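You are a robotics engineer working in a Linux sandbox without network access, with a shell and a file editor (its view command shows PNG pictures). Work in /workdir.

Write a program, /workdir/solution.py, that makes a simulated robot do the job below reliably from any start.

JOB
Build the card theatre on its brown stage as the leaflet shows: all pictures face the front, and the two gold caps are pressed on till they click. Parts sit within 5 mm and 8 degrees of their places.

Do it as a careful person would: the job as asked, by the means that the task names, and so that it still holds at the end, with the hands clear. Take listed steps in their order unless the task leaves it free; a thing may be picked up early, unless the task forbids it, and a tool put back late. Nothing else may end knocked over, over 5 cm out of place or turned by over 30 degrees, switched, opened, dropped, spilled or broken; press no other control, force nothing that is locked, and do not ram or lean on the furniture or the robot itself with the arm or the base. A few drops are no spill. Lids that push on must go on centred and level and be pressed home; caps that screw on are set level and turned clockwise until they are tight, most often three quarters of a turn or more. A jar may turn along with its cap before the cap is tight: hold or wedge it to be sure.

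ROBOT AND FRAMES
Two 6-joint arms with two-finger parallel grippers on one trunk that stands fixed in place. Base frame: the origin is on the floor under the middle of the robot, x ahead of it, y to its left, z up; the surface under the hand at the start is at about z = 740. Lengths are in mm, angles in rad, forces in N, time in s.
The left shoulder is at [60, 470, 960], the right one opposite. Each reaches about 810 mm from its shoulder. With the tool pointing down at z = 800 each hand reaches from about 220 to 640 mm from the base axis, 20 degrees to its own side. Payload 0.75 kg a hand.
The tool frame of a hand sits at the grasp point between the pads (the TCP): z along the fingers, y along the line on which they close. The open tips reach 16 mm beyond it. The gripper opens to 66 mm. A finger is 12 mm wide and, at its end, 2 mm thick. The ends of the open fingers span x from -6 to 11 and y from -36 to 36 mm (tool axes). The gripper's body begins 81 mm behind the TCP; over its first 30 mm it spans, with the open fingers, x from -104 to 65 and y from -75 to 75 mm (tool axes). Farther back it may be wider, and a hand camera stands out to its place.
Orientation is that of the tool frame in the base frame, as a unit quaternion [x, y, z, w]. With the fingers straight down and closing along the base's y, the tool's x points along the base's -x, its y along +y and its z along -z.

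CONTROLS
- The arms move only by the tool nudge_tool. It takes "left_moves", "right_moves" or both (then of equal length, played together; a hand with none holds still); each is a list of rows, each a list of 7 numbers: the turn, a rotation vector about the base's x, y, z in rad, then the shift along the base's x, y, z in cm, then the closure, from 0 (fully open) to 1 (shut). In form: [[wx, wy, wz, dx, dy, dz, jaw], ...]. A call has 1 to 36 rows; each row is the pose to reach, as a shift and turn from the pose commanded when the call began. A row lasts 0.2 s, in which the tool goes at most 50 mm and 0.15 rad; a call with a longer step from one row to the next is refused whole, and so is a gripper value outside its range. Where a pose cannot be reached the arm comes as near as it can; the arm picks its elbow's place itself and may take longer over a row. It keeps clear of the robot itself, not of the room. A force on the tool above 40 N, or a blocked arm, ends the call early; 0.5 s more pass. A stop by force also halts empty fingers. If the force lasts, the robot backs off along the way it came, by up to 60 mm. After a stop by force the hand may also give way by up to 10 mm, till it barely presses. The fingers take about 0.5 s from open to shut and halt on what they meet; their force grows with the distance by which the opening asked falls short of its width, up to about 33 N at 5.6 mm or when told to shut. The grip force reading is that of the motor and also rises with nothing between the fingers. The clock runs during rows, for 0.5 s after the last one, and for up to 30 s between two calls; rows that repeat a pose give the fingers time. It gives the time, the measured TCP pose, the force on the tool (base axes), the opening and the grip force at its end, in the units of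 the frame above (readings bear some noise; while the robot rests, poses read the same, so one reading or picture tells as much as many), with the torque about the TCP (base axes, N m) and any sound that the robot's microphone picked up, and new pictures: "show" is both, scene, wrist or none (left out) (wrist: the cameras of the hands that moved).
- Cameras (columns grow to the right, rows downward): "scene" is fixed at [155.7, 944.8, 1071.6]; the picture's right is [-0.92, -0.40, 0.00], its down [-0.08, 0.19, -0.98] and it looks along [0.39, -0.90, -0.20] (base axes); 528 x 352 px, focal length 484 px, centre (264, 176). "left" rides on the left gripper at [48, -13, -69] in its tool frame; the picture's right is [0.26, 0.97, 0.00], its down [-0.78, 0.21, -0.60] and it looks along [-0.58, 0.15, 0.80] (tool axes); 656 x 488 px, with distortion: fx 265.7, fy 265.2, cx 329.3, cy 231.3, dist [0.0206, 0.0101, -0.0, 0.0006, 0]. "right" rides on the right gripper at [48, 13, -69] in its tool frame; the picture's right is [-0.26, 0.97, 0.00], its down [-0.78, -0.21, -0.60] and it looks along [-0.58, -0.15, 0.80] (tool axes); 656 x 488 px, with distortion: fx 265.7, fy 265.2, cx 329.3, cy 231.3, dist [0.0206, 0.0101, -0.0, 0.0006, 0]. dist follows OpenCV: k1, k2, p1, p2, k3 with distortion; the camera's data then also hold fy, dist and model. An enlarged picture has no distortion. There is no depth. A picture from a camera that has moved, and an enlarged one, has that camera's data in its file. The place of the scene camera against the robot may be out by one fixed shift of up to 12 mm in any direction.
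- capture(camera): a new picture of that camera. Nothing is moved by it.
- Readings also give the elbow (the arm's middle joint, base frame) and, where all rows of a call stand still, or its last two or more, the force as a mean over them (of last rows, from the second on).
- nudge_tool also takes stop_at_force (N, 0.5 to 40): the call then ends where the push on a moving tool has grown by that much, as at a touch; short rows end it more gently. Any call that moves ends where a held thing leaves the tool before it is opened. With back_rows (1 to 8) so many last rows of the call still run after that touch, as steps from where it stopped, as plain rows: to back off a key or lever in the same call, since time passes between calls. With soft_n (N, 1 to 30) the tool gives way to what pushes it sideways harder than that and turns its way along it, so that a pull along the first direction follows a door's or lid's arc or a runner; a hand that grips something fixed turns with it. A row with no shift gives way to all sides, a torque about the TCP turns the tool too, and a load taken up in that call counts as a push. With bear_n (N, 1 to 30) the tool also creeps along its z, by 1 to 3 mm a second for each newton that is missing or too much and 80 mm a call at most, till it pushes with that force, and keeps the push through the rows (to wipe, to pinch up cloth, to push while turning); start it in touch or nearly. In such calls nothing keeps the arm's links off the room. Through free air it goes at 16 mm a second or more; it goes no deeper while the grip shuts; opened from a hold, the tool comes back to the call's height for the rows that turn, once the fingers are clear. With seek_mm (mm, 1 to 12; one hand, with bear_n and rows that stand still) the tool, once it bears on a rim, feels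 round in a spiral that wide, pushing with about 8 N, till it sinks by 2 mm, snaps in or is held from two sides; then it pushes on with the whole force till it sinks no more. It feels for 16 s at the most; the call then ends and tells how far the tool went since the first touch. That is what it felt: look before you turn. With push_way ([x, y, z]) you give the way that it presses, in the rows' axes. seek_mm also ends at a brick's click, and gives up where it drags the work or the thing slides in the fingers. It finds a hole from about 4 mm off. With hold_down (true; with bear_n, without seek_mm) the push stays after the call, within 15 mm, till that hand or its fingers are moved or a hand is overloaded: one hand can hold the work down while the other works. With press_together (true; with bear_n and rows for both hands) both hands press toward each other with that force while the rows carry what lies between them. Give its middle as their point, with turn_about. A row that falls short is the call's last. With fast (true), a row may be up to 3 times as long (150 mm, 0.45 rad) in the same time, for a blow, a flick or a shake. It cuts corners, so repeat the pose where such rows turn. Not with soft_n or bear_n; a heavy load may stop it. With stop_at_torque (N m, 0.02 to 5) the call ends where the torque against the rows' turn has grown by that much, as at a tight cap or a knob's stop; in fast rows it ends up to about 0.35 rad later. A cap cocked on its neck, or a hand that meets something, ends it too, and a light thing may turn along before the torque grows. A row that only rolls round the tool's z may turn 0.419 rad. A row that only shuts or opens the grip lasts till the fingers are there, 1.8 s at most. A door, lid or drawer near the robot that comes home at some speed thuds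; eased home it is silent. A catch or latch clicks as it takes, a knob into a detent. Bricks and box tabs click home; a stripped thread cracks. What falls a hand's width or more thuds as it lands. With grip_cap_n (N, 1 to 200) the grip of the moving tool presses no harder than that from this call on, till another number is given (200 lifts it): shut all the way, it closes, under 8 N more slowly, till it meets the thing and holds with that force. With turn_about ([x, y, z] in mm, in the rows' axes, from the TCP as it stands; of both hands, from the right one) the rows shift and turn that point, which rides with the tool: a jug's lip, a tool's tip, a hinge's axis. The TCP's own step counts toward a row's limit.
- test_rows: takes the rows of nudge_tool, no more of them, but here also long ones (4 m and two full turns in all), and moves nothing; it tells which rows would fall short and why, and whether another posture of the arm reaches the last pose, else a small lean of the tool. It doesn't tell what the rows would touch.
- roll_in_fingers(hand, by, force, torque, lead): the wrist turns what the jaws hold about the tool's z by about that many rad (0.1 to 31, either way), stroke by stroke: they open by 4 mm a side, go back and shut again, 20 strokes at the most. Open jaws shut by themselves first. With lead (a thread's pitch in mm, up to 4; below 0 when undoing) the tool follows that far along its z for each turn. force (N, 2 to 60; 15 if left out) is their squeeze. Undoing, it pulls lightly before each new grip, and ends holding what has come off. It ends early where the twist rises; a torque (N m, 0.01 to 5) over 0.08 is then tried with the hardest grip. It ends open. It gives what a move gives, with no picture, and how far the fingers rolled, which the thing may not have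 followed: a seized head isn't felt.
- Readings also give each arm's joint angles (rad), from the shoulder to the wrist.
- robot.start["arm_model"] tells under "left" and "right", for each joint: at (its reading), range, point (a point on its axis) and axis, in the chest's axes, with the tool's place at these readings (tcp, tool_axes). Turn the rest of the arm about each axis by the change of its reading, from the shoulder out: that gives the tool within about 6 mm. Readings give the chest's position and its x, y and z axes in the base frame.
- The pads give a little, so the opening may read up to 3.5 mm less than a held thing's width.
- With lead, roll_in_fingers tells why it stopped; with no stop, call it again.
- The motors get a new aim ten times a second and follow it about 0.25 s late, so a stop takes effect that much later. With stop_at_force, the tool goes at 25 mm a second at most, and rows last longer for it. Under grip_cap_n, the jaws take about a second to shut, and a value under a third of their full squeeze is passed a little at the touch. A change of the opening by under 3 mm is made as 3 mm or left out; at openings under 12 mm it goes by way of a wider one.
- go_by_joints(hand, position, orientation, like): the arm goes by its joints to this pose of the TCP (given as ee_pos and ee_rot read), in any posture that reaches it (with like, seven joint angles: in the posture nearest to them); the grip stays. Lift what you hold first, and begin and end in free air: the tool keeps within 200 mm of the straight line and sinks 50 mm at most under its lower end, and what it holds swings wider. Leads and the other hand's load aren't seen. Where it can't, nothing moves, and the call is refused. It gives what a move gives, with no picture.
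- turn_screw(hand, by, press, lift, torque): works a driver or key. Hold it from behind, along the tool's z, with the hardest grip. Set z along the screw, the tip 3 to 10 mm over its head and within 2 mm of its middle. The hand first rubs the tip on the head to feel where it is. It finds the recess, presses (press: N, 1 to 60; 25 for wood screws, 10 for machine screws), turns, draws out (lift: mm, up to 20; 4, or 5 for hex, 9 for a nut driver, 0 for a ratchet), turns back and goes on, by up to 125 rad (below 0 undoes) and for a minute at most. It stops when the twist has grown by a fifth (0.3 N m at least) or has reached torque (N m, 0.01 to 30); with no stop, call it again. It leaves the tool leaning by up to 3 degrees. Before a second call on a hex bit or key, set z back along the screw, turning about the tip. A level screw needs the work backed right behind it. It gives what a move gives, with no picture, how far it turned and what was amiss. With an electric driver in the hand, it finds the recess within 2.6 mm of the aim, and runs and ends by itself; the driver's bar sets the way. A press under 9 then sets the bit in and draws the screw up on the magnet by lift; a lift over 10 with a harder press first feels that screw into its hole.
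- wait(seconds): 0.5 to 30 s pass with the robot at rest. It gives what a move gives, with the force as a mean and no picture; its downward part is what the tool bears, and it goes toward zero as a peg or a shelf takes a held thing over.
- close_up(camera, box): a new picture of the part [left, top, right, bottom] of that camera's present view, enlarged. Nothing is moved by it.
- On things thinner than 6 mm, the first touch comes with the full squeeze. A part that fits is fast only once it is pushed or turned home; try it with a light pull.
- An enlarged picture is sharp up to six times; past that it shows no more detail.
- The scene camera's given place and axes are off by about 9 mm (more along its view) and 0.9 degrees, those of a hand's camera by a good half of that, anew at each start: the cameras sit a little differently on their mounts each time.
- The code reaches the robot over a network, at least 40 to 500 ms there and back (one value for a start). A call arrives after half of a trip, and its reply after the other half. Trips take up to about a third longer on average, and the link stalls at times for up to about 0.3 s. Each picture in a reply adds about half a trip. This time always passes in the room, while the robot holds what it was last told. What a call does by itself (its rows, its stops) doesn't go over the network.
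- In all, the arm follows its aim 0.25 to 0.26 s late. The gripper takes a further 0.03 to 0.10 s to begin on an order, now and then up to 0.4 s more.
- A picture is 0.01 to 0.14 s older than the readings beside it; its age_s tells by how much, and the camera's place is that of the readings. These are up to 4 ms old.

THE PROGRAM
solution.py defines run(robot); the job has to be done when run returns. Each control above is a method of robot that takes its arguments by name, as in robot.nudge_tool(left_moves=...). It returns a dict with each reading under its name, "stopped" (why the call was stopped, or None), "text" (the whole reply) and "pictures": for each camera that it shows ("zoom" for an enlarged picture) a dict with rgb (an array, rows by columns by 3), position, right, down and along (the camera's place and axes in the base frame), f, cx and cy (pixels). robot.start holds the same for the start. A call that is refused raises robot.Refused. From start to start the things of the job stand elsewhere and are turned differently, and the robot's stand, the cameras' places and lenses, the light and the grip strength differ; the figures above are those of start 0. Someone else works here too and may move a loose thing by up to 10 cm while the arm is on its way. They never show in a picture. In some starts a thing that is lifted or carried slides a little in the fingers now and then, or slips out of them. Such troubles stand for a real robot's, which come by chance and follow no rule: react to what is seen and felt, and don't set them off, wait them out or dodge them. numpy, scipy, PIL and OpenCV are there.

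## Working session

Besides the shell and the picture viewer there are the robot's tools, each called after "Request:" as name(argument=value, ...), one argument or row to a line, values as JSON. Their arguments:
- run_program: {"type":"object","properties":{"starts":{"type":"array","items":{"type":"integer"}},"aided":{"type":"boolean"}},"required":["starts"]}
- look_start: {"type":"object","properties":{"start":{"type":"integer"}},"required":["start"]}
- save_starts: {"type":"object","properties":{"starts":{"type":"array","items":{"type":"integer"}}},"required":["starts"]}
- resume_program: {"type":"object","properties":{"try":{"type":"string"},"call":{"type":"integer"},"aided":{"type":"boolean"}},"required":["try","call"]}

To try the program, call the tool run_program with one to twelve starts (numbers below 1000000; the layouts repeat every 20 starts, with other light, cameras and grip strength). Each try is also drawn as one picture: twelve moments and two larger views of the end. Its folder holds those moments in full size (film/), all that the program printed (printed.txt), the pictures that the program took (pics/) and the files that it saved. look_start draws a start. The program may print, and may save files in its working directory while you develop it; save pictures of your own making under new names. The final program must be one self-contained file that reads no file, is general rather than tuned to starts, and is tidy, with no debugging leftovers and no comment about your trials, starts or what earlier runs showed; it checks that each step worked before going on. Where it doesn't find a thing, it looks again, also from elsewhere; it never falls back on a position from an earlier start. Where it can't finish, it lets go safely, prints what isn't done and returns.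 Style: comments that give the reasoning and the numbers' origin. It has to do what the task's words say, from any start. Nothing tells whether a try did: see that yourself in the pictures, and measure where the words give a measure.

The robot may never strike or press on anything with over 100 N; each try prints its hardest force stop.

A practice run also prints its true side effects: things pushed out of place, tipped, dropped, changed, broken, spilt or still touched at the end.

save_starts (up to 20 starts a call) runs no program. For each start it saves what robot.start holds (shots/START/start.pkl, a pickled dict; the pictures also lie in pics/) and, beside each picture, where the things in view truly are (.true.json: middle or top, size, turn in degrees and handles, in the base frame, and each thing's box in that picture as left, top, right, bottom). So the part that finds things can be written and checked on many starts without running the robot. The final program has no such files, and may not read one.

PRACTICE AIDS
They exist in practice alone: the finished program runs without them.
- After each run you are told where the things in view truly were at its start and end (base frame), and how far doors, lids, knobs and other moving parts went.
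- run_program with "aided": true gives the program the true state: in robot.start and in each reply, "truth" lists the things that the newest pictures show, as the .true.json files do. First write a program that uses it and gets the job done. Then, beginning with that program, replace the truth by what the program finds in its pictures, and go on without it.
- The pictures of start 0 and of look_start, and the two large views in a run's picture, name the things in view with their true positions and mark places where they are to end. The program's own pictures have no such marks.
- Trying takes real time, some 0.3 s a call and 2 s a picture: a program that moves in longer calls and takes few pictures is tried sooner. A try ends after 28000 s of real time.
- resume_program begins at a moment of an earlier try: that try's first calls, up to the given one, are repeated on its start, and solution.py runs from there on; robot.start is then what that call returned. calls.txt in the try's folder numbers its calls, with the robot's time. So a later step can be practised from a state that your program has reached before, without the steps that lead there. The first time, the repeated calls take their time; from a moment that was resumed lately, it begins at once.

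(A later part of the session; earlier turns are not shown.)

```bash
cd /workdir && wc -l src/*.py && cat src/40_arm.py
```

```text
  121 src/10_geometry.py
  137 src/20_kit.py
  310 src/25_parts.py
  247 src/30_vision.py
  105 src/40_arm.py
  163 src/45_hand.py
  402 src/50_scene.py
  121 src/55_plan.py
  346 src/60_job.py
 1952 total

# ----------------------------------------------------------------------------------------------
# One arm, in the terms of its own readings
# ----------------------------------------------------------------------------------------------

class Setback(Exception):
    """A step didn't work out."""


class Arm:
    """Moves an arm so that its reading, not just its command, gets where it should.

    A joint sags under the arm's weight, and follows its command only once that is ahead by more than its
    friction allows. Both are added to the commands.
    """
    # Fitted to commands and readings in free air: rad per mm of the weight's lever, and rad to either side.
    SAG = np.array([0, 41, 36, 95, 65, 0]) * 1e-6
    PLAY = np.array([5.2, 14.3, 9.2, 3.6, 2.6, 6.0]) * 1e-3
    # The straight arm's wrist is 605.8 mm from the shoulder; a row beyond that would end its call.
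    LONGEST = 604.5

    def __init__(self, robot, side):
        self.robot, self.side = robot, side
        self.sign = 1 if side == "left" else -1
        self.signs = np.array([-self.sign, 1, 1, -self.sign, 1, -self.sign])
        model = robot.start["arm_model"][side]
        self.shoulder = np.round(robot.start["chest position"]) + model["point"][1]
        self.jaw, self.aim, self.other = 0.0, None, None
        self.note(robot.start)

    def call(self, control, **arguments):
        """An arm at rest creeps, so both arms take in every reply."""
        reply = control(**arguments)
        self.note(reply)
        self.other.note(reply)

    def note(self, reply):
        """Take in a reading. The angles come in steps of 1.5 mrad, so they are refined with the tool's pose."""
        self.reply, self.gap = reply, reply[self.side + "_finger_gap"]
        q = np.array(reply[self.side + "_joint angles"])[[0, 1, 3, 4, 5, 6]] * self.signs
        read = pose(reply[self.side + "_ee_pos"], Rotation.from_quat(reply[self.side + "_ee_rot"]).as_matrix())
        T, noise = forward(self.shoulder, q), np.array([0.1] * 3 + [0.001] * 3)
        J = np.array([step_between(T, forward(self.shoulder, q + 1e-5 * e)) / noise / 1e-5 for e in np.eye(6)])
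        self.q = q + np.linalg.solve(J @ J.T + np.eye(6) / 0.0006 ** 2, J @ (step_between(T, read) / noise))
        self.pose = forward(self.shoulder, self.q)

    def heard(self):
        return " ".join(line for line in self.reply["text"].splitlines() if line.startswith("heard"))

    def sag(self, q):
        def height(angles):
            return apply(forward(self.shoulder, angles), -100 * EZ)[2]

        return self.SAG * (np.array([height(q + 1e-4 * e) for e in np.eye(6)]) - height(q)) / 1e-4

    def within_reach(self, T):
        wrist = T[:3, 3] - WRIST_TO_TCP * T[:3, 2] - self.shoulder
        return shifted(T, -unit(wrist) * max(np.linalg.norm(wrist) - self.LONGEST, 0))

    def set_aim(self):
        """Rows count from the commanded pose, which no reading tells; a move by the joints sets it."""
        self.aim = self.within_reach(forward(self.shoulder, self.q + self.sag(self.q)))
        self.call(self.robot.go_by_joints, hand=self.side, position=self.aim[:3, 3].tolist(),
                  orientation=Rotation.from_matrix(self.aim[:3, :3]).as_quat().tolist(),
                  like=list(self.reply[self.side + "_joint angles"]))

    def relax(self):
        """Push down with no more than friction can hold, so that the hand stays put when the fingers open."""
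        self.send(line_to(self.aim, shifted(forward(self.shoulder, self.q + self.sag(self.q)), -5 * EZ), 48, 0.145))

    def send(self, aims, **options):
        """Command these poses, one row each. Returns whether they all ran."""
        for first in range(0, len(aims), 36):
            some = [self.within_reach(T) for T in aims[first:first + 36]]
            steps = [step_between(self.aim, T) for T in some]
            rows = [np.r_[s[3:], s[:3] / 10, self.jaw].tolist() for s in steps]
            self.call(self.robot.nudge_tool, **{self.side + "_moves": rows}, **options)
            self.aim = some[-1]
            if self.reply["stopped"] or "bear_n" in options:
                self.aim = self.pose
                return False
        return True

    def follow(self, poses, insist=0.0, **options):
        """Make the reading pass through these poses, one row each.

        insist: the share of the joints' present lag beyond their play that is taken to last.
        """
        aims, q = [self.aim], self.q
        lag = inverse(self.shoulder, self.aim) - q - self.sag(q)
        ahead = np.clip(lag, -self.PLAY, self.PLAY)
        extra = insist * (lag - ahead)
        for T in poses:
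            turn = inverse(self.shoulder, T) - q
            share = np.clip(np.abs(turn) / 0.0007 - 0.3, 0, 1)
            q, ahead = q + turn, ahead + share * (np.sign(turn) * self.PLAY - ahead)
            aims += line_to(aims[-1], forward(self.shoulder, q + self.sag(q) + ahead + extra), 48, 0.145)
        return self.send(aims[1:], **options)


def line_to(A, B, mm, rad):
    """Poses from A (left out) straight to B, at most so far apart."""
    step = step_between(A, B)
    n = int(max(np.linalg.norm(step[:3]) / mm, np.linalg.norm(step[3:]) / rad)) + 1
    return [moved(A, step * k / n) for k in range(1, n + 1)]
```

```bash
cd /workdir && cat src/45_hand.py
```

```text
# ----------------------------------------------------------------------------------------------
# The hands, in the kit's frame
# ----------------------------------------------------------------------------------------------

class Calibration:
    """A Kalman filter, fed by every picture, for what ties the readings to the kit's frame.

    The state: a step of the kit's pose, then for each arm the errors of its six joint readings and a step of
    its tool. The wrist's readings are out by some degrees, the other joints' by about half a degree.
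    """
    ARM = [0.009] * 3 + [0.035] * 3 + [1.0] * 3 + [0.006] * 3
    # What such a model leaves unexplained from one posture to the next.
    REST = np.array([0.5] * 3 + [0.002] * 3)

    def __init__(self):
        self.kit, self.state = pose((500, 0, MAT_HEIGHT)), np.zeros(30)
        self.covariance = np.diag(np.array([30, 30, 6, 0.003, 0.003, 0.08] + 2 * self.ARM) ** 2)

    def kit_pose(self):
        return moved(self.kit, self.state[:6])


class Hand(Arm):
    """An arm with its fingers and camera.

    load: the part that it holds; grip: that part's pose in the tool frame; doubt: by how many rad the part may
    have turned in the fingers since it was last seen.
    """
    # Up to this distance between shoulder and wrist the arm can still be steered finely.
    STRETCH = 595.0

    def __init__(self, robot, side, calibration):
        super().__init__(robot, side)
        self.calibration, self.own = calibration, slice(6, 18) if side == "left" else slice(18, 30)
        picture = robot.start["pictures"][side]
        u, _, v = np.linalg.svd(np.array([picture["right"], picture["down"], picture["along"]]).T)
        self.mount = inv(self.pose) @ pose(picture["position"], u @ v)
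        self.rest, self.rest_at = np.zeros(6), np.zeros(3)
        self.load, self.grip, self.doubt = None, None, 0.0

    def true_pose(self, state):
        own = state[self.own]
        return (inv(moved(self.calibration.kit, state[:6])) @ forward(self.shoulder, self.q + own[:6])
                @ moved(np.eye(4), own[6:]))

    def rest_near(self, T):
        """What the last picture showed beyond the model; it holds only near where it was taken."""
        return self.rest * np.exp(-(np.linalg.norm(T[:3, 3] - self.rest_at) / 80) ** 2)

    @property
    def tool(self):
        T = self.true_pose(self.calibration.state)
        return moved(T, self.rest_near(T))

    def in_base(self, T):
        return self.calibration.kit_pose() @ T @ inv(moved(np.eye(4), self.calibration.state[self.own][6:]))

    def joints_for(self, T):
        return inverse(self.shoulder, self.in_base(moved(T, -self.rest_near(T)))) - self.calibration.state[self.own][:6]

    def to_wrist(self, T):
        """From the shoulder to the wrist, for one tool pose or many."""
        return T[..., :3, 3] - WRIST_TO_TCP * T[..., :3, 2] - apply(inv(self.calibration.kit_pose()), self.shoulder)

    def stretch(self, T):
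        """The wrist's distance from the shoulder. A low one counts as farther: the shoulder's range ends there."""
        wrist = self.to_wrist(T)
        return np.linalg.norm(wrist, axis=-1) + 0.25 * np.maximum(20 - wrist[..., 2], 0)

    def drawn_in(self, T):
        """T brought within reach: by leaning it toward the robot about its lower end, and the rest by a shift."""
        pivot = apply(T @ self.grip, self.load.seat) if self.load else apply(T, PINCH)
        for _ in range(15):
            if self.stretch(T) <= self.STRETCH + 3:
                return T
            T = turn_about(pivot, -DEG * EY) @ T
        return shifted(T, -unit(self.to_wrist(T) * [1, 1, 0]) * max(self.stretch(T) - self.STRETCH - 3, 0))

    def swung_in(self, T):
        """T turned about the fingers' ends by as little as brings the wrist well within reach."""
        for _ in range(60):
            if self.stretch(T) > self.STRETCH - 12:
                T = turn_about(apply(T, PINCH), DEG * unit(np.cross(T[:3, 2], self.to_wrist(T)))) @ T
        return T

    def at_ease(self, T):
        """Whether a pose is well inside the joints' ranges and away from the straight wrist."""
        q = self.joints_for(T)
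        return (self.stretch(T) < self.STRETCH + 7 and np.linalg.norm(self.to_wrist(T)[:2]) > 150 and q[1] < 1.19
                and abs(q[3]) < 2.4 and 0.2 < q[4] < 2.12 and abs(q[5]) < 2.9)

    def move(self, poses, **options):
        if not self.follow([forward(self.shoulder, self.joints_for(T)) for T in poses], **options):
            raise Setback(f"the {self.side} arm was stopped: {self.reply['stopped']}")

    def go_straight(self, T, mm=6):
        self.move(line_to(self.tool, T, mm, mm / 150))

    def steer(self, T, near_enough, tries=8):
        """Aim at a nearby pose again and again; friction leaves each try about a millimetre off."""
        for _ in range(tries):
            if near_enough():
                return True
            self.move([T, T], insist=0.5)
        return near_enough()

    def creep(self, poses, there):
        """Go on from pose to pose until there() holds. Unlike steering, this never turns back."""
        for T in poses:
            if there():
                return True
            self.move([T, T])
        return there()

    def settle_at(self, T, mm):
        return self.steer(T, lambda: np.linalg.norm(apply(self.tool, PINCH) - apply(T, PINCH)) < mm, 4)

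    def open_to(self, gap, **options):
        self.jaw = 1 - gap / OPENING
        self.send([self.aim], **options)

    def rest_a_moment(self):
        self.call(self.robot.wait, seconds=0.5)

    @functools.lru_cache(64)
    def body(self, gap):
        """Balls (x, y, z, radius) that cover the hand, in the tool's frame."""
        fingers = [(*np.mean([finger_corner(s, gap, n, outside, back) for n in near], 0), 0.05 * back)
                   for s in (-1, 1) for back in (0, 4, 8, 14, 21, 30, 40, 50) for outside in (0, 1)
                   for near in ([0], [1], [0, 1])]
        knuckles = [(x, s * (gap / 2 + 13), z, 14) for s in (-1, 1) for x in (-11, 11) for z in (-44, -60)]
        rail = [(x, y, -86, 19) for x in (-6, 6) for y in range(-60, 61, 15)]
        camera = [(50, -13 * self.sign, -78, 17), (30, -13 * self.sign, -82, 10)]
        housing = [(x, y, z, 27) for x, z in ((-85, -112), (-62, -124)) for y in (-5, 5)]
        wrist = [(-6, 0, z, 35) for z in range(-200, -119, 20)]
        return np.array(fingers + knuckles + rail + camera + housing + wrist)

    def laden_body(self):
        body = self.body(round(max(self.gap, OPENING * (1 - self.jaw))))
        if not self.load:
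            return body
        points = apply(self.grip, self.load.points)
        return np.r_[body, np.c_[points, 1 + self.doubt * np.linalg.norm(points - PINCH, axis=1)]]

    def balls(self, T=None, body=None):
        """The hand and forearm in the kit's frame."""
        T, body = self.tool if T is None else T, self.body(round(self.gap)) if body is None else body
        elbow, wrist, _ = arm_points(self.shoulder, inverse(self.shoulder, self.in_base(T)))
        forearm = apply(inv(self.calibration.kit_pose()), np.linspace(wrist, elbow, 9))
        return np.r_[np.c_[apply(T, body[:, :3]), body[:, 3]], np.c_[forearm, np.full(9, 38)]]


def gap_between(a, b):
    return (cdist(a[:, :3], b[:, :3]) - a[:, 3:] - b[:, 3]).min()


def behind_balls(eye, points, balls):
    way, far = unit(points - eye), np.linalg.norm(points - eye, axis=1)
    centres = balls[:, :3] - eye
    along = way @ centres.T
    near_ray = (centres ** 2).sum(1) - along ** 2 < (balls[:, 3] + np.clip(3 + 2 * balls[:, 3], 0, 6)) ** 2
    return (near_ray & (along > 0) & (along < far[:, None] + 3)).any(1)
```

```bash
cd /workdir && cat src/50_scene.py
```

```text
# ----------------------------------------------------------------------------------------------
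# The scene: where everything is, what is in the way, and how to look at it
# ----------------------------------------------------------------------------------------------

class Scene:
    # Space to keep out of, as blocks: the leaflet behind the board and whatever stands beside it.
    AROUND = [(215, 600, -260, 260, 290), (-400, 600, 440, 900, 75), (-400, 600, -900, -440, 75)]
    # The deck that carries the arms, in the base frame.
    DECK = (-400, 190, -700, 700, 835)
    # A card leans by up to 3 degrees in its slot.
    SLOT_LEANS = np.linspace(-2.5, 2.5, 5) * DEG

    def __init__(self, robot):
        self.robot, self.parts, self.rng = robot, leaflet(), np.random.default_rng(0)
        self.calibration = Calibration()
        self.hands = [Hand(robot, side, self.calibration) for side in ("left", "right")]
        self.hands[0].other, self.hands[1].other = self.hands[::-1]
        self.stage, self.surveyed, self.retrying = np.eye(4), False, False

    def whim(self):
        """0 at first, then a random number up to 1, so that a new attempt doesn't repeat the one that failed."""
        return self.rng.random() * self.retrying

    def whereabouts(self, but=None):
        """The parts that have been found, with their present poses."""
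        held = {hand.load: hand.tool @ hand.grip for hand in self.hands if hand.load}
        return [(part, held.get(part, part.pose)) for part in self.parts if part.pose is not None and part is not but]

    # ---- room to move

    def clearance(self, balls, but=None):
        def to_blocks(points, blocks):
            b = np.array(blocks, float)[:, None]
            beyond = np.maximum(np.maximum(b[..., 0:4:2] - points[:, :2], points[:, :2] - b[..., 1:4:2]), 0)
            return np.sqrt((beyond ** 2).sum(2) + np.maximum(points[:, 2] - b[..., 4], 0) ** 2).min(0)

        unseen = [] if self.surveyed else [(*rack[:4], WALL_HEIGHT + 5) for rack in RACKS]
        points = balls[:, :3]
        room = np.minimum(to_blocks(points, BLOCKS + self.AROUND + unseen), points[:, 2])
        room = np.minimum(room, to_blocks(apply(self.calibration.kit_pose(), points), [self.DECK]))
        least = (room - balls[:, 3]).min()
        for part, T in self.whereabouts(but):
            least = min(least, (part.distance(apply(inv(T), points)) - balls[:, 3]).min())
        return least

    def room(self, hand, T, other):
        """The least distance from a hand and its load, at the pose T, to anything else."""
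        balls = hand.balls(T, hand.laden_body())
        return min(self.clearance(balls, hand.load), gap_between(balls, other) - 15) if hand.at_ease(T) else -99

    def clear_above(self, hand, T, room):
        """The lowest pose above T that has this much room."""
        other = hand.other.balls()
        for up in range(0, 240, 4):
            above = hand.drawn_in(shifted(T, up * EZ))
            if self.room(hand, above, other) >= room:
                return above
        raise Setback(f"the {hand.side} hand has no room")

    def travel(self, hand, goal):
        """Go to a pose. Where there is no way, first the other hand and then this one stands aside."""
        for first in (None, hand.other, hand):
            if first:
                self.stand_aside(first)
            rows = self.route(hand, goal)
            if rows:
                return hand.move(rows)
        raise Setback(f"the {hand.side} hand has no free way")

    def stand_aside(self, hand):
        aside = pose((350, 380 * hand.sign, 1080), rot_z(-hand.sign * 45 * DEG) @ FINGERS_DOWN)
        hand.move(self.route(hand, inv(self.calibration.kit_pose()) @ aside))

    def make_way(self, hand, T):
        """Get the other hand away from a pose and from the space above it."""
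        if any(gap_between(hand.balls(shifted(T, shift), hand.laden_body()), hand.other.balls()) < 40
               for shift in ((0, 0, 0), (-35, 0, 50), (-15, 0, 110))):
            self.stand_aside(hand.other)

    def route(self, hand, goal, margin=16):
        """Poses along the shortest of some detours, upward and toward the robot, that has room all along."""
        start, room = hand.tool, functools.partial(self.room, hand, other=hand.other.balls())
        ends, best = [(start[:3, 3], room(start)), (goal[:3, 3], room(goal))], (-0.5, [], [])
        top = max(start[2, 3], goal[2, 3])
        detours = [(up, back) for up in (0, 20, 45, 75, 110, 150) for back in (0, 40, 100, 180)]
        for detour in [None] + sorted(detours, key=lambda d: d[0] + 0.6 * d[1]):
            corners = [start, goal]
            if detour:
                corners[1:1] = [shifted(T, (top + detour[0] - T[2, 3]) * EZ) for T in corners]
                middle = moved(corners[1], step_between(corners[1], corners[2]) / 2)
                corners.insert(2, shifted(middle, -detour[1] * EX))
            path = [hand.drawn_in(T) for A, B in zip(corners, corners[1:]) for T in line_to(A, B, 9, 0.04)]
            rooms, spare = [], 0
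            for T in path:
                rooms.append(room(T))
                # Near the ends there can be no more room than the ends have.
                need = min([margin] + [r - 1.5 + 0.15 * np.linalg.norm(T[:3, 3] - p) for p, r in ends])
                spare = min(spare, (rooms[-1] - need) / (abs(need) + 4))
                if spare <= best[0]:
                    break
            if spare > best[0]:
                best = spare, path, rooms
            if spare == 0:
                break
        _, path, rooms = best
        # The arm cuts corners by about one row's length, so rows are short where room is scarce.
        rows, i = [], -1
        while i < len(path) - 1:
            i = min(i + int(np.clip(min(rooms[max(i - 1, 0):i + 6]) / 11, 1, 3)), len(path) - 1)
            rows.append(path[i])
        return rows

    # ---- looking

    def hidden(self, hand, eye, points, but=None, other=None):
        """Which points this hand's camera can't see from the eye."""
        hidden = behind_blocks(eye, points) | behind_balls(eye, points, hand.other.balls() if other is None else other)
        for part, T in self.whereabouts(but):
            hidden |= part.hides(apply(inv(T), eye), apply(inv(T), points))
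        return hidden

    def picture(self, hand, points=None):
        """A new picture, enlarged to these points if given."""
        if points is None:
            view = hand.view = View(self.robot.capture(camera=hand.side)["pictures"][hand.side])
        else:
            at, size = hand.view.project(apply(inv(hand.tool @ hand.mount), points)), hand.view.size
            half = size * np.clip(((np.ptp(at, axis=0) + 40) / size).max(), 0.25, 0.8) / 2
            middle = np.clip((at.min(0) + at.max(0)) / 2, half, size - half)
            box = np.r_[middle - half, middle + half].astype(int).tolist()
            view = View(self.robot.close_up(camera=hand.side, box=box)["pictures"]["zoom"])
        view.mask_fingers(hand.mount, hand.gap)
        view.place, view.hand = hand.tool @ hand.mount, hand
        return view

    def look(self, hand, points=None):
        hand.rest_a_moment()
        view = self.picture(hand, points)
        self.locate(hand, view)
        return view

    def locate(self, hand, view, start=None):
        """Find the camera's pose from the kit's edges, and learn from it. Returns whether that worked."""
        c = self.calibration
        guess = inv(hand.true_pose(c.state) @ hand.mount)
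        H = np.array([step_between(guess, inv(hand.true_pose(c.state + 1e-5 * e) @ hand.mount)) / 1e-5
                      for e in np.eye(len(c.state))]).T
        rest = H[:, hand.own][:, 6:] * c.REST
        expected = H @ c.covariance @ H.T + rest @ rest.T
        firmness = np.linalg.inv(expected)
        start = inv(view.place) if start is None else start
        edges = copy.copy(KIT_EDGES)
        edges.point = np.where(ON_STAGE[:, None], apply(self.stage, edges.point), edges.point)
        edges = edges.pick(view.shows(view.project(apply(start, edges.point)), -60))
        sights = [(view, np.eye(4), edges.pick(~self.hidden(hand, inv(start)[:3, 3], edges.point)))]
        fit = Fit(sights, guess, firmness, (6, 3, 1.5), start)
        for _ in range(12):
            if fit.share > 0.7 or fit.expected < 60:
                break
            start = moved(guess, np.linalg.cholesky(expected) @ self.rng.standard_normal(6))
            fit = max(fit, Fit(sights, guess, firmness, (12, 6, 3, 1.5), start), key=lambda f: f.found * f.share)
        step = step_between(guess, fit.pose)
        if fit.share < 0.55 or fit.found < 60 or step @ firmness @ step > 100:
            return False
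        gain = c.covariance @ H.T @ firmness
        c.state = c.state + gain @ step
        c.covariance = c.covariance - gain @ (expected - np.linalg.inv(fit.firmness)) @ gain.T
        view.place, model = inv(fit.pose), hand.true_pose(c.state)
        hand.rest, hand.rest_at = step_between(model, view.place @ inv(hand.mount)), model[:3, 3]
        return True

    def track_stage(self, view):
        """Between its cleats the stage can shift by a millimetre and turn by 3 degrees, more than a slot forgives."""
        seen = ~self.hidden(view.hand, view.place[:3, 3], KIT_EDGES.point)
        board = Fit([(view, view.place, KIT_EDGES.pick(seen & ~ON_STAGE))], np.eye(4),
                    firmness_about(np.eye(4), view.place, (1, 1, 1), (0.3, 0.3, 0.3)), (6, 3, 1.5))
        sights = [(view, inv(board.pose) @ view.place, KIT_EDGES.pick(seen & ON_STAGE))]
        firmness = firmness_about(self.stage, self.stage, (0.3, 0.3, 0.001), (0.001, 0.001, 0.2))
        stage = Fit(sights, self.stage, firmness, (3, 1.5))
        for turn in np.arange(-4, 4.1, 0.8) * DEG if stage.share < 0.75 else ():
            other = Fit(sights, turn_about(np.mean(CLEATS[2][:2]) * EX, turn * EZ), firmness / 9, (6, 3, 1.5))
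            stage = other if other.share > stage.share + 0.1 else stage
        if board.found > 120 and board.share > 0.5 and stage.found > 100 and stage.share > 0.5:
            self.stage = stage.pose
            for part in self.parts:
                part.goal = self.stage @ part.on_stage

    def sights(self, part, T, views):
        """The part's edges that each view can show, if it is at about this pose."""
        sights = []
        for view in views:
            eye = view.place[:3, 3]
            edges = part.edges(apply(inv(T), eye))
            sights.append((view, view.place, edges.pick(~self.hidden(view.hand, eye, apply(T, edges.point), part))))
        return sights

    @staticmethod
    def facing(hand, target, azimuth, elevation, distance):
        """The tool pose whose camera has a target in the free part of its picture, just beside the fingers' ends."""
        sight = rot_z(azimuth) @ rot_y(elevation) @ EX
        R = rot_z(azimuth) @ rot_y(elevation + 17 * DEG - 90 * DEG) @ FINGERS_DOWN
        return pose(target - distance * sight - R @ hand.mount[:3, 3], R)

    def free_for(self, hand, T, others):
        """Whether a hand can look from a pose. A wrist that bends upward would have to flip on the way there."""
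        balls, q = hand.balls(T, hand.body(OPENING)), hand.joints_for(T)
        return (hand.at_ease(T) and abs(q[3]) < 1.3 + 0.4 * (q[4] > 0.7) and q[4] > 0.3
                and hand.stretch(T) < hand.STRETCH - 10 and self.clearance(balls) > 18
                and all(gap_between(balls, other) > 40 for other in others))

    def viewpoint(self, hand, part, T, others):
        """From where this hand sees most of a part at the pose T, while the other one is at others[0]."""
        front = np.arctan2(T[1, 0], T[0, 0]) if isinstance(part, Card) else 0
        best = (0, None)
        for azimuth in -hand.sign * np.arange(0, 76, 12.5) * DEG:
            for elevation in np.array([22, 32, 42, 50, 58]) * DEG:
                for distance in (170, 210, 260, 320, 390):
                    tool = self.facing(hand, apply(T, part.middle), azimuth, elevation, distance)
                    if distance < 2.3 * part.radius or not self.free_for(hand, tool, others):
                        continue
                    eye = apply(tool, hand.mount[:3, 3])
                    seen = 1 - self.hidden(hand, eye, apply(T, part.points), part, others[0]).mean()
                    # From about 35 degrees aside, a card's shift and its lean both show.
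                    slant = np.cos(1.6 * (abs(azimuth - front) - 33 * DEG)) * np.cos(elevation - 30 * DEG)
                    if isinstance(part, Card):
                        seen *= np.clip(-2.5 * unit(apply(inv(T), eye) - part.middle)[0], 0, 1) ** 2
                    worth = seen * slant / (distance + 150) * (1 + self.whim())
                    best = max(best, (worth, tool), key=lambda b: b[0])
                    break
        if best[1] is None:
            raise Setback(f"there is no view of the {part.name}")
        return best[1]

    # ---- finding things

    def find_kit(self):
        """Look over the table from high up with both hands, and calibrate their cameras on the way."""
        for hand in self.hands:
            hand.set_aim()
        for ahead, turn in ((15, 30), (28, 15), (5, 45), (20, 0)):
            for hand in sorted(self.hands, key=lambda h: h.sign * h.pose[1, 3]):
                T = pose((310, 190 * hand.sign, 1070), rot_z(-hand.sign * turn * DEG) @ rot_y(-ahead * DEG) @ FINGERS_DOWN)
                hand.follow(line_to(hand.pose, T, 35, 0.12))
            if all([self.first_look(hand) for hand in self.hands]):
                return
        raise Setback("the theatre's board isn't to be seen")

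    def first_look(self, hand):
        hand.rest_a_moment()
        picture = self.robot.capture(camera=hand.side)["pictures"][hand.side]
        mount, share = find_mount(picture, hand.gap, hand.mount)
        if share < 0.75:
            return False
        hand.mount, c = mount, self.calibration
        view = hand.view = View(picture)
        view.mask_fingers(mount, hand.gap)
        view.place = hand.tool @ mount
        first, to_camera = not c.state.any(), inv(hand.pose @ mount)
        rough = [inv(view.place)]
        if first:
            places = np.array([to_camera @ pose((x, y, MAT_HEIGHT), rot_z(a * DEG)) for x in range(330, 720, 15)
                               for y in range(-270, 271, 15) for a in (-20, -10, 0, 10, 20)])
            score = likeness(view, colour_features(cv2.GaussianBlur(view.rgb, (0, 0), 4)), places)
            rough = places[np.argsort(-score)[:12:4]]
        for kit in rough:
            kit = match_colours(view, kit, np.array([20, 20, 8, 0.06, 0.06, 0.06]), self.rng)
            if first:
                seen = inv(to_camera) @ kit
                c.kit = pose((*seen[:2, 3], MAT_HEIGHT), rot_z(np.arctan2(seen[1, 0], seen[0, 0])))
            if self.locate(hand, view, kit):
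                return True
        return False

    def find_cards(self):
        """Look at each rack's front and rear rows, from more sides while cards are missing."""
        for ahead, azimuth, elevation in ((-75, 15, 50), (45, 20, 42), (-75, -15, 55), (45, -15, 50), (-60, 35, 45),
                                          (-60, 0, 62), (40, 0, 55)):
            for hand, rack in zip(self.hands, RACKS):
                target = np.array([ahead, np.mean(rack[2:4]), 40])
                stands = [self.facing(hand, target, hand.sign * azimuth * DEG, elevation * DEG, far) for far in (280, 230)]
                stands = [T for T in stands if self.free_for(hand, T, [hand.other.balls()])]
                missing = [p for p in self.parts if isinstance(p, Card) and p.pose is None]
                if missing and stands:
                    self.travel(hand, stands[0])
                    view = self.look(hand)
                    # Of two equal cards, a rack's own goes to the place on its side.
                    for card in sorted(missing, key=lambda p: -hand.sign * p.goal[1, 3]):
                        self.search_rack(card, rack, view)
        self.surveyed = True

    def search_rack(self, card, rack, view):
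        floor = RACK_TOP - SLOT_DEPTH
        taken = [(T[0, 3], T[1, 3], part.foot) for part, T in self.whereabouts()]
        spots = [(x, y, floor) for x in RACK_ROWS for y in np.arange(rack[2] + card.foot, rack[3] - card.foot, 1.5)
                 if not any(abs(x - a) < 20 and abs(y - b) < card.foot + foot for a, b, foot in taken)]
        if spots:
            places = np.array([pose(spot, rot_y(lean)) for spot in spots for lean in self.SLOT_LEANS])
            score = evidence(view, card.front.pick(card.front.point[:, 2] > SLOT_DEPTH + 2), places, 1.6)
            fit = self.best_fit(card, places, score, [view], self.in_slot)
            if score.max() > 0.06 and fit.share > 0.45 and fit.found > 20:
                fit = self.fit_standing(card, fit.pose, [self.picture(view.hand, apply(fit.pose, card.points))])
                if fit.share > 0.65 and fit.found > 60:
                    card.pose = fit.pose

    @staticmethod
    def in_slot(T):
        return firmness_about(T, T @ pose(6 * EZ), (0.3, 2, 0.3), (0.3, 1.5, 0.3))

    def best_fit(self, part, poses, score, views, firmness):
        """Fit from the few likeliest of many poses; waves and flags repeat, so the likeliest may be wrong."""
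        fits, score = [], score.copy()
        corners = np.array([(0, part.radius, 0, 1), (0, -part.radius, 2 * part.middle[2], 1)]).T
        while len(fits) < 4 and score.max() > -1:
            T = poses[score.argmax()]
            score[np.linalg.norm((poses - T) @ corners, axis=1).max(1) < 6] = -1
            fits.append(Fit(self.sights(part, T, views), T, firmness(T), (4, 2, 1.5)))
        return max(fits, key=lambda fit: fit.found * fit.share ** 2)

    def fit_near(self, part, T, poses, views, firmness, blur=1.4):
        """Fit a part that is at one of many poses round T."""
        _, _, edges = self.sights(part, T, views[:1])[0]
        poses = np.array(poses)
        score = evidence(views[0], edges, poses, blur) if len(edges.point) else np.zeros(len(poses))
        return self.best_fit(part, poses, score, views, firmness)

    def fit_standing(self, card, T, views):
        leans = self.SLOT_LEANS + np.arctan2(T[2, 0], T[2, 2])
        return self.fit_near(card, T, [T @ turn_about(6 * EZ, lean * EY) for lean in leans], views, self.in_slot)

    def fit_built(self, part, views):
        """Fit a part at or not quite down in its place; failing that, one that has also tipped over there."""
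        T, fits = part.above_goal(-part.entry), []
        sways = np.arange(-9, 10, 1.5) - part.sway if isinstance(part, RoofCard) else [0]
        mm = (2.5, 1, 2) if isinstance(part, Bunting) else (0.4, 2, 2)
        tipped = min(part.entry / part.ends[0, 1] / 2, 15 * DEG) * np.linspace(-1, 1, 21 if part.slotted else 9)
        for leans, rolls in ((np.arange(-4.5, 5, 1.5), [0]), (np.arange(-21 if part.slotted else -9, 10, 1.5), tipped)):
            turns = np.array([turn_about(part.seat, (roll, lean * DEG, 0)) for lean in leans for roll in rolls])
            poses = np.array([shifted(T, (x, 0, z)) for x in sways for z in np.arange(0, part.entry + 1, 2)])
            fits.append(self.fit_near(part, T, (poses[:, None] @ turns).reshape(-1, 4, 4), views,
                                      lambda T: firmness_about(T, T @ pose(part.seat), mm, (1.5, 1.5, 0.4))))
            if fits[-1].share > 0.7:
                break
        return max(fits, key=lambda fit: fit.found * fit.share ** 2)

    def fit_held(self, hand, views):
        """Fit the part in a hand. It lies in the plane between the fingers, but may have slid and turned there."""
        part, pinch = hand.load, hand.tool @ pose(PINCH)
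        T = hand.tool @ part.between_fingers(hand.grip)
        lever = np.linalg.norm(apply(T, part.points) - pinch[:3, 3], axis=1).max()
        fits = []
        for mm, degrees, pitch in ((6, 12, 2), (21, 36, 3.5)):
            shifts, turns = np.arange(-mm, mm + 1, pitch), np.linspace(-1, 1, 2 * int(degrees * DEG * lever / pitch) + 3)
            poses = (pinch @ np.array([pose((x, 0, z)) for x in shifts for z in shifts])[:, None]
                     @ np.array([pose(rotation=rot_y(a * degrees * DEG)) for a in turns]) @ inv(pinch) @ T)
            fits.append(self.fit_near(part, T, poses.reshape(-1, 4, 4), views,
                                      lambda T: firmness_about(T, pinch, (3, 0.35, 3), (0.5, 3, 0.5)), 0.7 * pitch))
            if fits[-1].share > 0.75:
                break
        return max(fits, key=lambda fit: fit.found * fit.share ** 2)

    def find_cap(self, cap):
        """Look over the board's front, from more places while no loose cap shows, and pick the nearest one."""
        cap.pose = None
        hands = sorted(self.hands, key=lambda hand: hand.stretch(cap.goal))
        for target in ((-110, 0.7 * cap.goal[1, 3], 0), (-110, 110, 0), (-110, -110, 0), (20, 0, 0)):
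            for hand in hands:
                stands = [self.facing(hand, np.array(target), -hand.sign * azimuth * DEG, 60 * DEG, far)
                          for azimuth in (15, 40) for far in (240, 300)]
                stands = [T for T in stands if self.free_for(hand, T, [hand.other.balls()])]
                if stands:
                    self.travel(hand, stands[0])
                    found = self.search_caps(self.look(hand))
                    if found:
                        cap.pose = min(found, key=lambda T: np.linalg.norm(T[:3, 3] - cap.goal[:3, 3]))
                        return

    def search_caps(self, view):
        """Poses of the loose caps that a view shows: gold spots that have a cap's outline."""
        x, y = np.meshgrid(np.arange(-260, 200, 2.0), np.arange(-260, 260, 2.0))
        ground = np.where(np.abs(x) < BOARD_DEPTH / 2, 0, -BOARD_THICKNESS)
        for x0, x1, y0, y1, top in BLOCKS:
            ground = np.where((x > x0) & (x < x1) & (y > y0) & (y < y1), top, ground)
        points = np.stack([x, y, ground + Cap.middle[2]], -1)
        at = view.pixels(points)
        r, g, b = np.moveaxis(view.sample(at), -1, 0)
        gold = np.clip((g - b) / (g + 20) - 0.3, 0, 0.3) * (r > g) * view.shows(at)
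        score = ndimage.gaussian_filter(gold, 2.2) - ndimage.gaussian_filter(gold, 7)
        peaks = np.argwhere((score == ndimage.maximum_filter(score, 9)) & (score > 0.04))
        found = []
        for i, j in sorted(peaks, key=lambda p: -score[tuple(p)])[:10]:
            if not any(part.hides(apply(inv(T), view.place[:3, 3]), apply(inv(T), points[i, j][None]))[0]
                       for part, T in self.whereabouts() if isinstance(part, Card) or part.built):
                fit = self.fit_cap(pose(points[i, j] - Cap.middle), [view])
                if fit.share > 0.65 and fit.found > 10:
                    found.append(fit.pose)
        return found

    def fit_cap(self, T, views, mm=(4, 4, 0.2)):
        firmness = firmness_about(T, T, mm, (0.2, 0.2, 0.01))
        sights = [(view, view.place, self.parts[0].edges(apply(inv(T), view.place[:3, 3]))) for view in views]
        return Fit(sights, T, firmness, (6, 3, 2))
```

```bash
cd /workdir && cat src/55_plan.py
```

```text
# ----------------------------------------------------------------------------------------------
# Choosing hands and grips
# ----------------------------------------------------------------------------------------------

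LEANS = np.arange(0, 41) * DEG
LEANING = np.array([pose(rotation=rot_y(-lean)) for lean in LEANS])
SKEWING = {sign: np.array([turn_about(PINCH, -sign * lean * EX) for lean in LEANS]) for sign in (-1, 1)}


class Hold:
    """One way for a hand to hold a part. grip: the tool's pose in the part's frame.

    Fingers that pinch a card flat have their wrist in the card's plane, and the rear rows can lie beyond its
    reach. Then the fingers take the card a little askew, and bring it to its slot leaning toward the robot.
    The costs only rank the holds; 1 stands for a drawback like a lean of 10 degrees.
    """

    def __init__(self, scene, hand, part, grip, cost=0.0):
        self.scene, self.hand, self.part, self.grip = scene, hand, part, grip
        self.pinch, self.cost = apply(grip, PINCH), cost + 0.4 * (1 + grip[2, 2]) + 0.7 * scene.whim()
        self.askew, self.taking = self.first_in_reach(part.pose @ grip @ SKEWING[hand.sign], 15)
        self.lean, self.placing = self.first_in_reach(
            part.above_goal(0) @ pose(part.seat) @ LEANING @ pose(-part.seat) @ grip, 8)

    @property
    def opening(self):
        """Fingers that are askew need more room over the 25 mm by which they overlap the card."""
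        return self.part.opening + round(25 * self.askew)

    @property
    def wedged(self):
        """Whether the card leans too much to go all the way into its slot."""
        return self.part.slotted and self.lean > self.part.UPRIGHT

    def first_in_reach(self, tools, rise):
        within = self.hand.stretch(np.array([pose(-8 * EZ), pose(rise * EZ)])[:, None] @ tools).max(0) <= Hand.STRETCH
        return (LEANS[within.argmax()], tools[within.argmax()]) if within.any() else (np.inf, tools[-1])

    def tool_for(self, height):
        """Where the tool must be for the part, as it really lies in the fingers, to be that high above its place."""
        return self.part.above_goal(height, self.lean) @ inv(self.hand.grip)

    def strain(self, T):
        return 0.5 * (max(self.hand.stretch(T) - 560, 0) / 35) ** 2

    def crowding(self, T):
        """A cost for having little room at a pose."""
        body = self.hand.body(self.part.opening)
        bulk = body[body[:, 3] > 5]
        room = min(self.scene.clearance(self.hand.balls(T, body), self.part),
                   (self.part.distance(apply(self.grip, bulk[:, :3])) - bulk[:, 3]).min())
        return (max(12 - room, 0) / 9) ** 2 if room > 1.5 and self.hand.at_ease(T) else np.inf

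    def cost_to_take(self, roughly=False):
        # Fingers that are askew twist the card, and that would jam a short one in its slot.
        if self.askew > min(self.part.most_lean, (25 if self.pinch[2] > 65 else 4) * DEG):
            return np.inf
        cost = (self.askew / (10 * DEG)) ** 2 + self.strain(self.taking)
        return cost if roughly else cost + self.crowding(self.taking)

    def cost_to_place(self, roughly=False):
        part = self.part
        if self.lean > part.most_lean:
            return np.inf
        cost = (self.lean / (10 * DEG)) ** 2 + 0.5 * (self.lean > part.UPRIGHT) + self.strain(self.placing)
        if roughly:
            return cost
        return cost + 3 * self.overlap() + self.crowding(part.above_goal(-part.sinks(self.lean), self.lean) @ self.grip)

    def overlap(self):
        """By how many mm the leaning card would press on those in front of it, after they have given way."""
        T = shifted(self.part.above_goal(0, self.lean), -2 * EX)
        worst = 0
        for card in self.scene.parts:
            if card.built and card.slotted and card.goal[0, 3] < T[0, 3]:
                points = apply(inv(T) @ card.goal @ pose(rotation=rot_y(-2.5 * DEG)), card.points)
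                worst = (points[self.part.outside(points) < 0, 0] + card.thickness).max(initial=worst)
        return worst

    def covering(self):
        body = self.hand.body(self.part.opening + 6)
        return np.c_[apply(self.grip, body[:, :3]), body[:, 3]]


def by_cost(holds, cost, most=np.inf):
    """Yields (cost, hold), the cheapest first. cost(hold, True) is quick to work out and never too high."""
    queue = [(hold.cost + cost(hold, True), True, i) for i, hold in enumerate(holds)]
    heapq.heapify(queue)
    while queue and queue[0][0] < most:
        least, rough, i = heapq.heappop(queue)
        if rough:
            heapq.heappush(queue, (holds[i].cost + cost(holds[i], False), False, i))
        else:
            yield least, holds[i]


def plan(scene, part):
    """The holds that bring a part to its place: one, or two if it is better passed to the other hand."""
    holds = [[Hold(scene, hand, part, *grip) for grip in part.grips(hand.sign)] for hand in scene.hands]
    best, hold = next(by_cost(holds[0] + holds[1], lambda h, roughly: h.cost_to_take(roughly) + h.cost_to_place(roughly)),
                      (np.inf, None))
    way, passing = [hold], 3.0
    for givers, takers in (holds, holds[::-1]) if isinstance(part, Card) else ():
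        # The two hands come from either side, which keeps their motors apart.
        givers, takers = ([h for h in some if h.grip[2, 2] > -0.95] for some in (givers, takers))
        givers = [(a, giver, giver.covering()) for a, giver in by_cost(givers, Hold.cost_to_take, best - passing)]
        for b, taker in by_cost(takers, Hold.cost_to_place) if givers else ():
            if passing + givers[0][0] + b >= best:
                break
            covered = taker.covering()
            for a, giver, balls in givers:
                if passing + a + b >= best:
                    break
                room = gap_between(balls, covered) if np.linalg.norm(giver.pinch - taker.pinch) > 8 else 0
                cost = passing + a + b + (max(12 - room, 0) / 6) ** 2
                if room > 5 and cost < best:
                    best, way = cost, [giver, taker]
    if best == np.inf:
        raise Setback(f"no hand can bring the {part.name} to its place")
    return way
```

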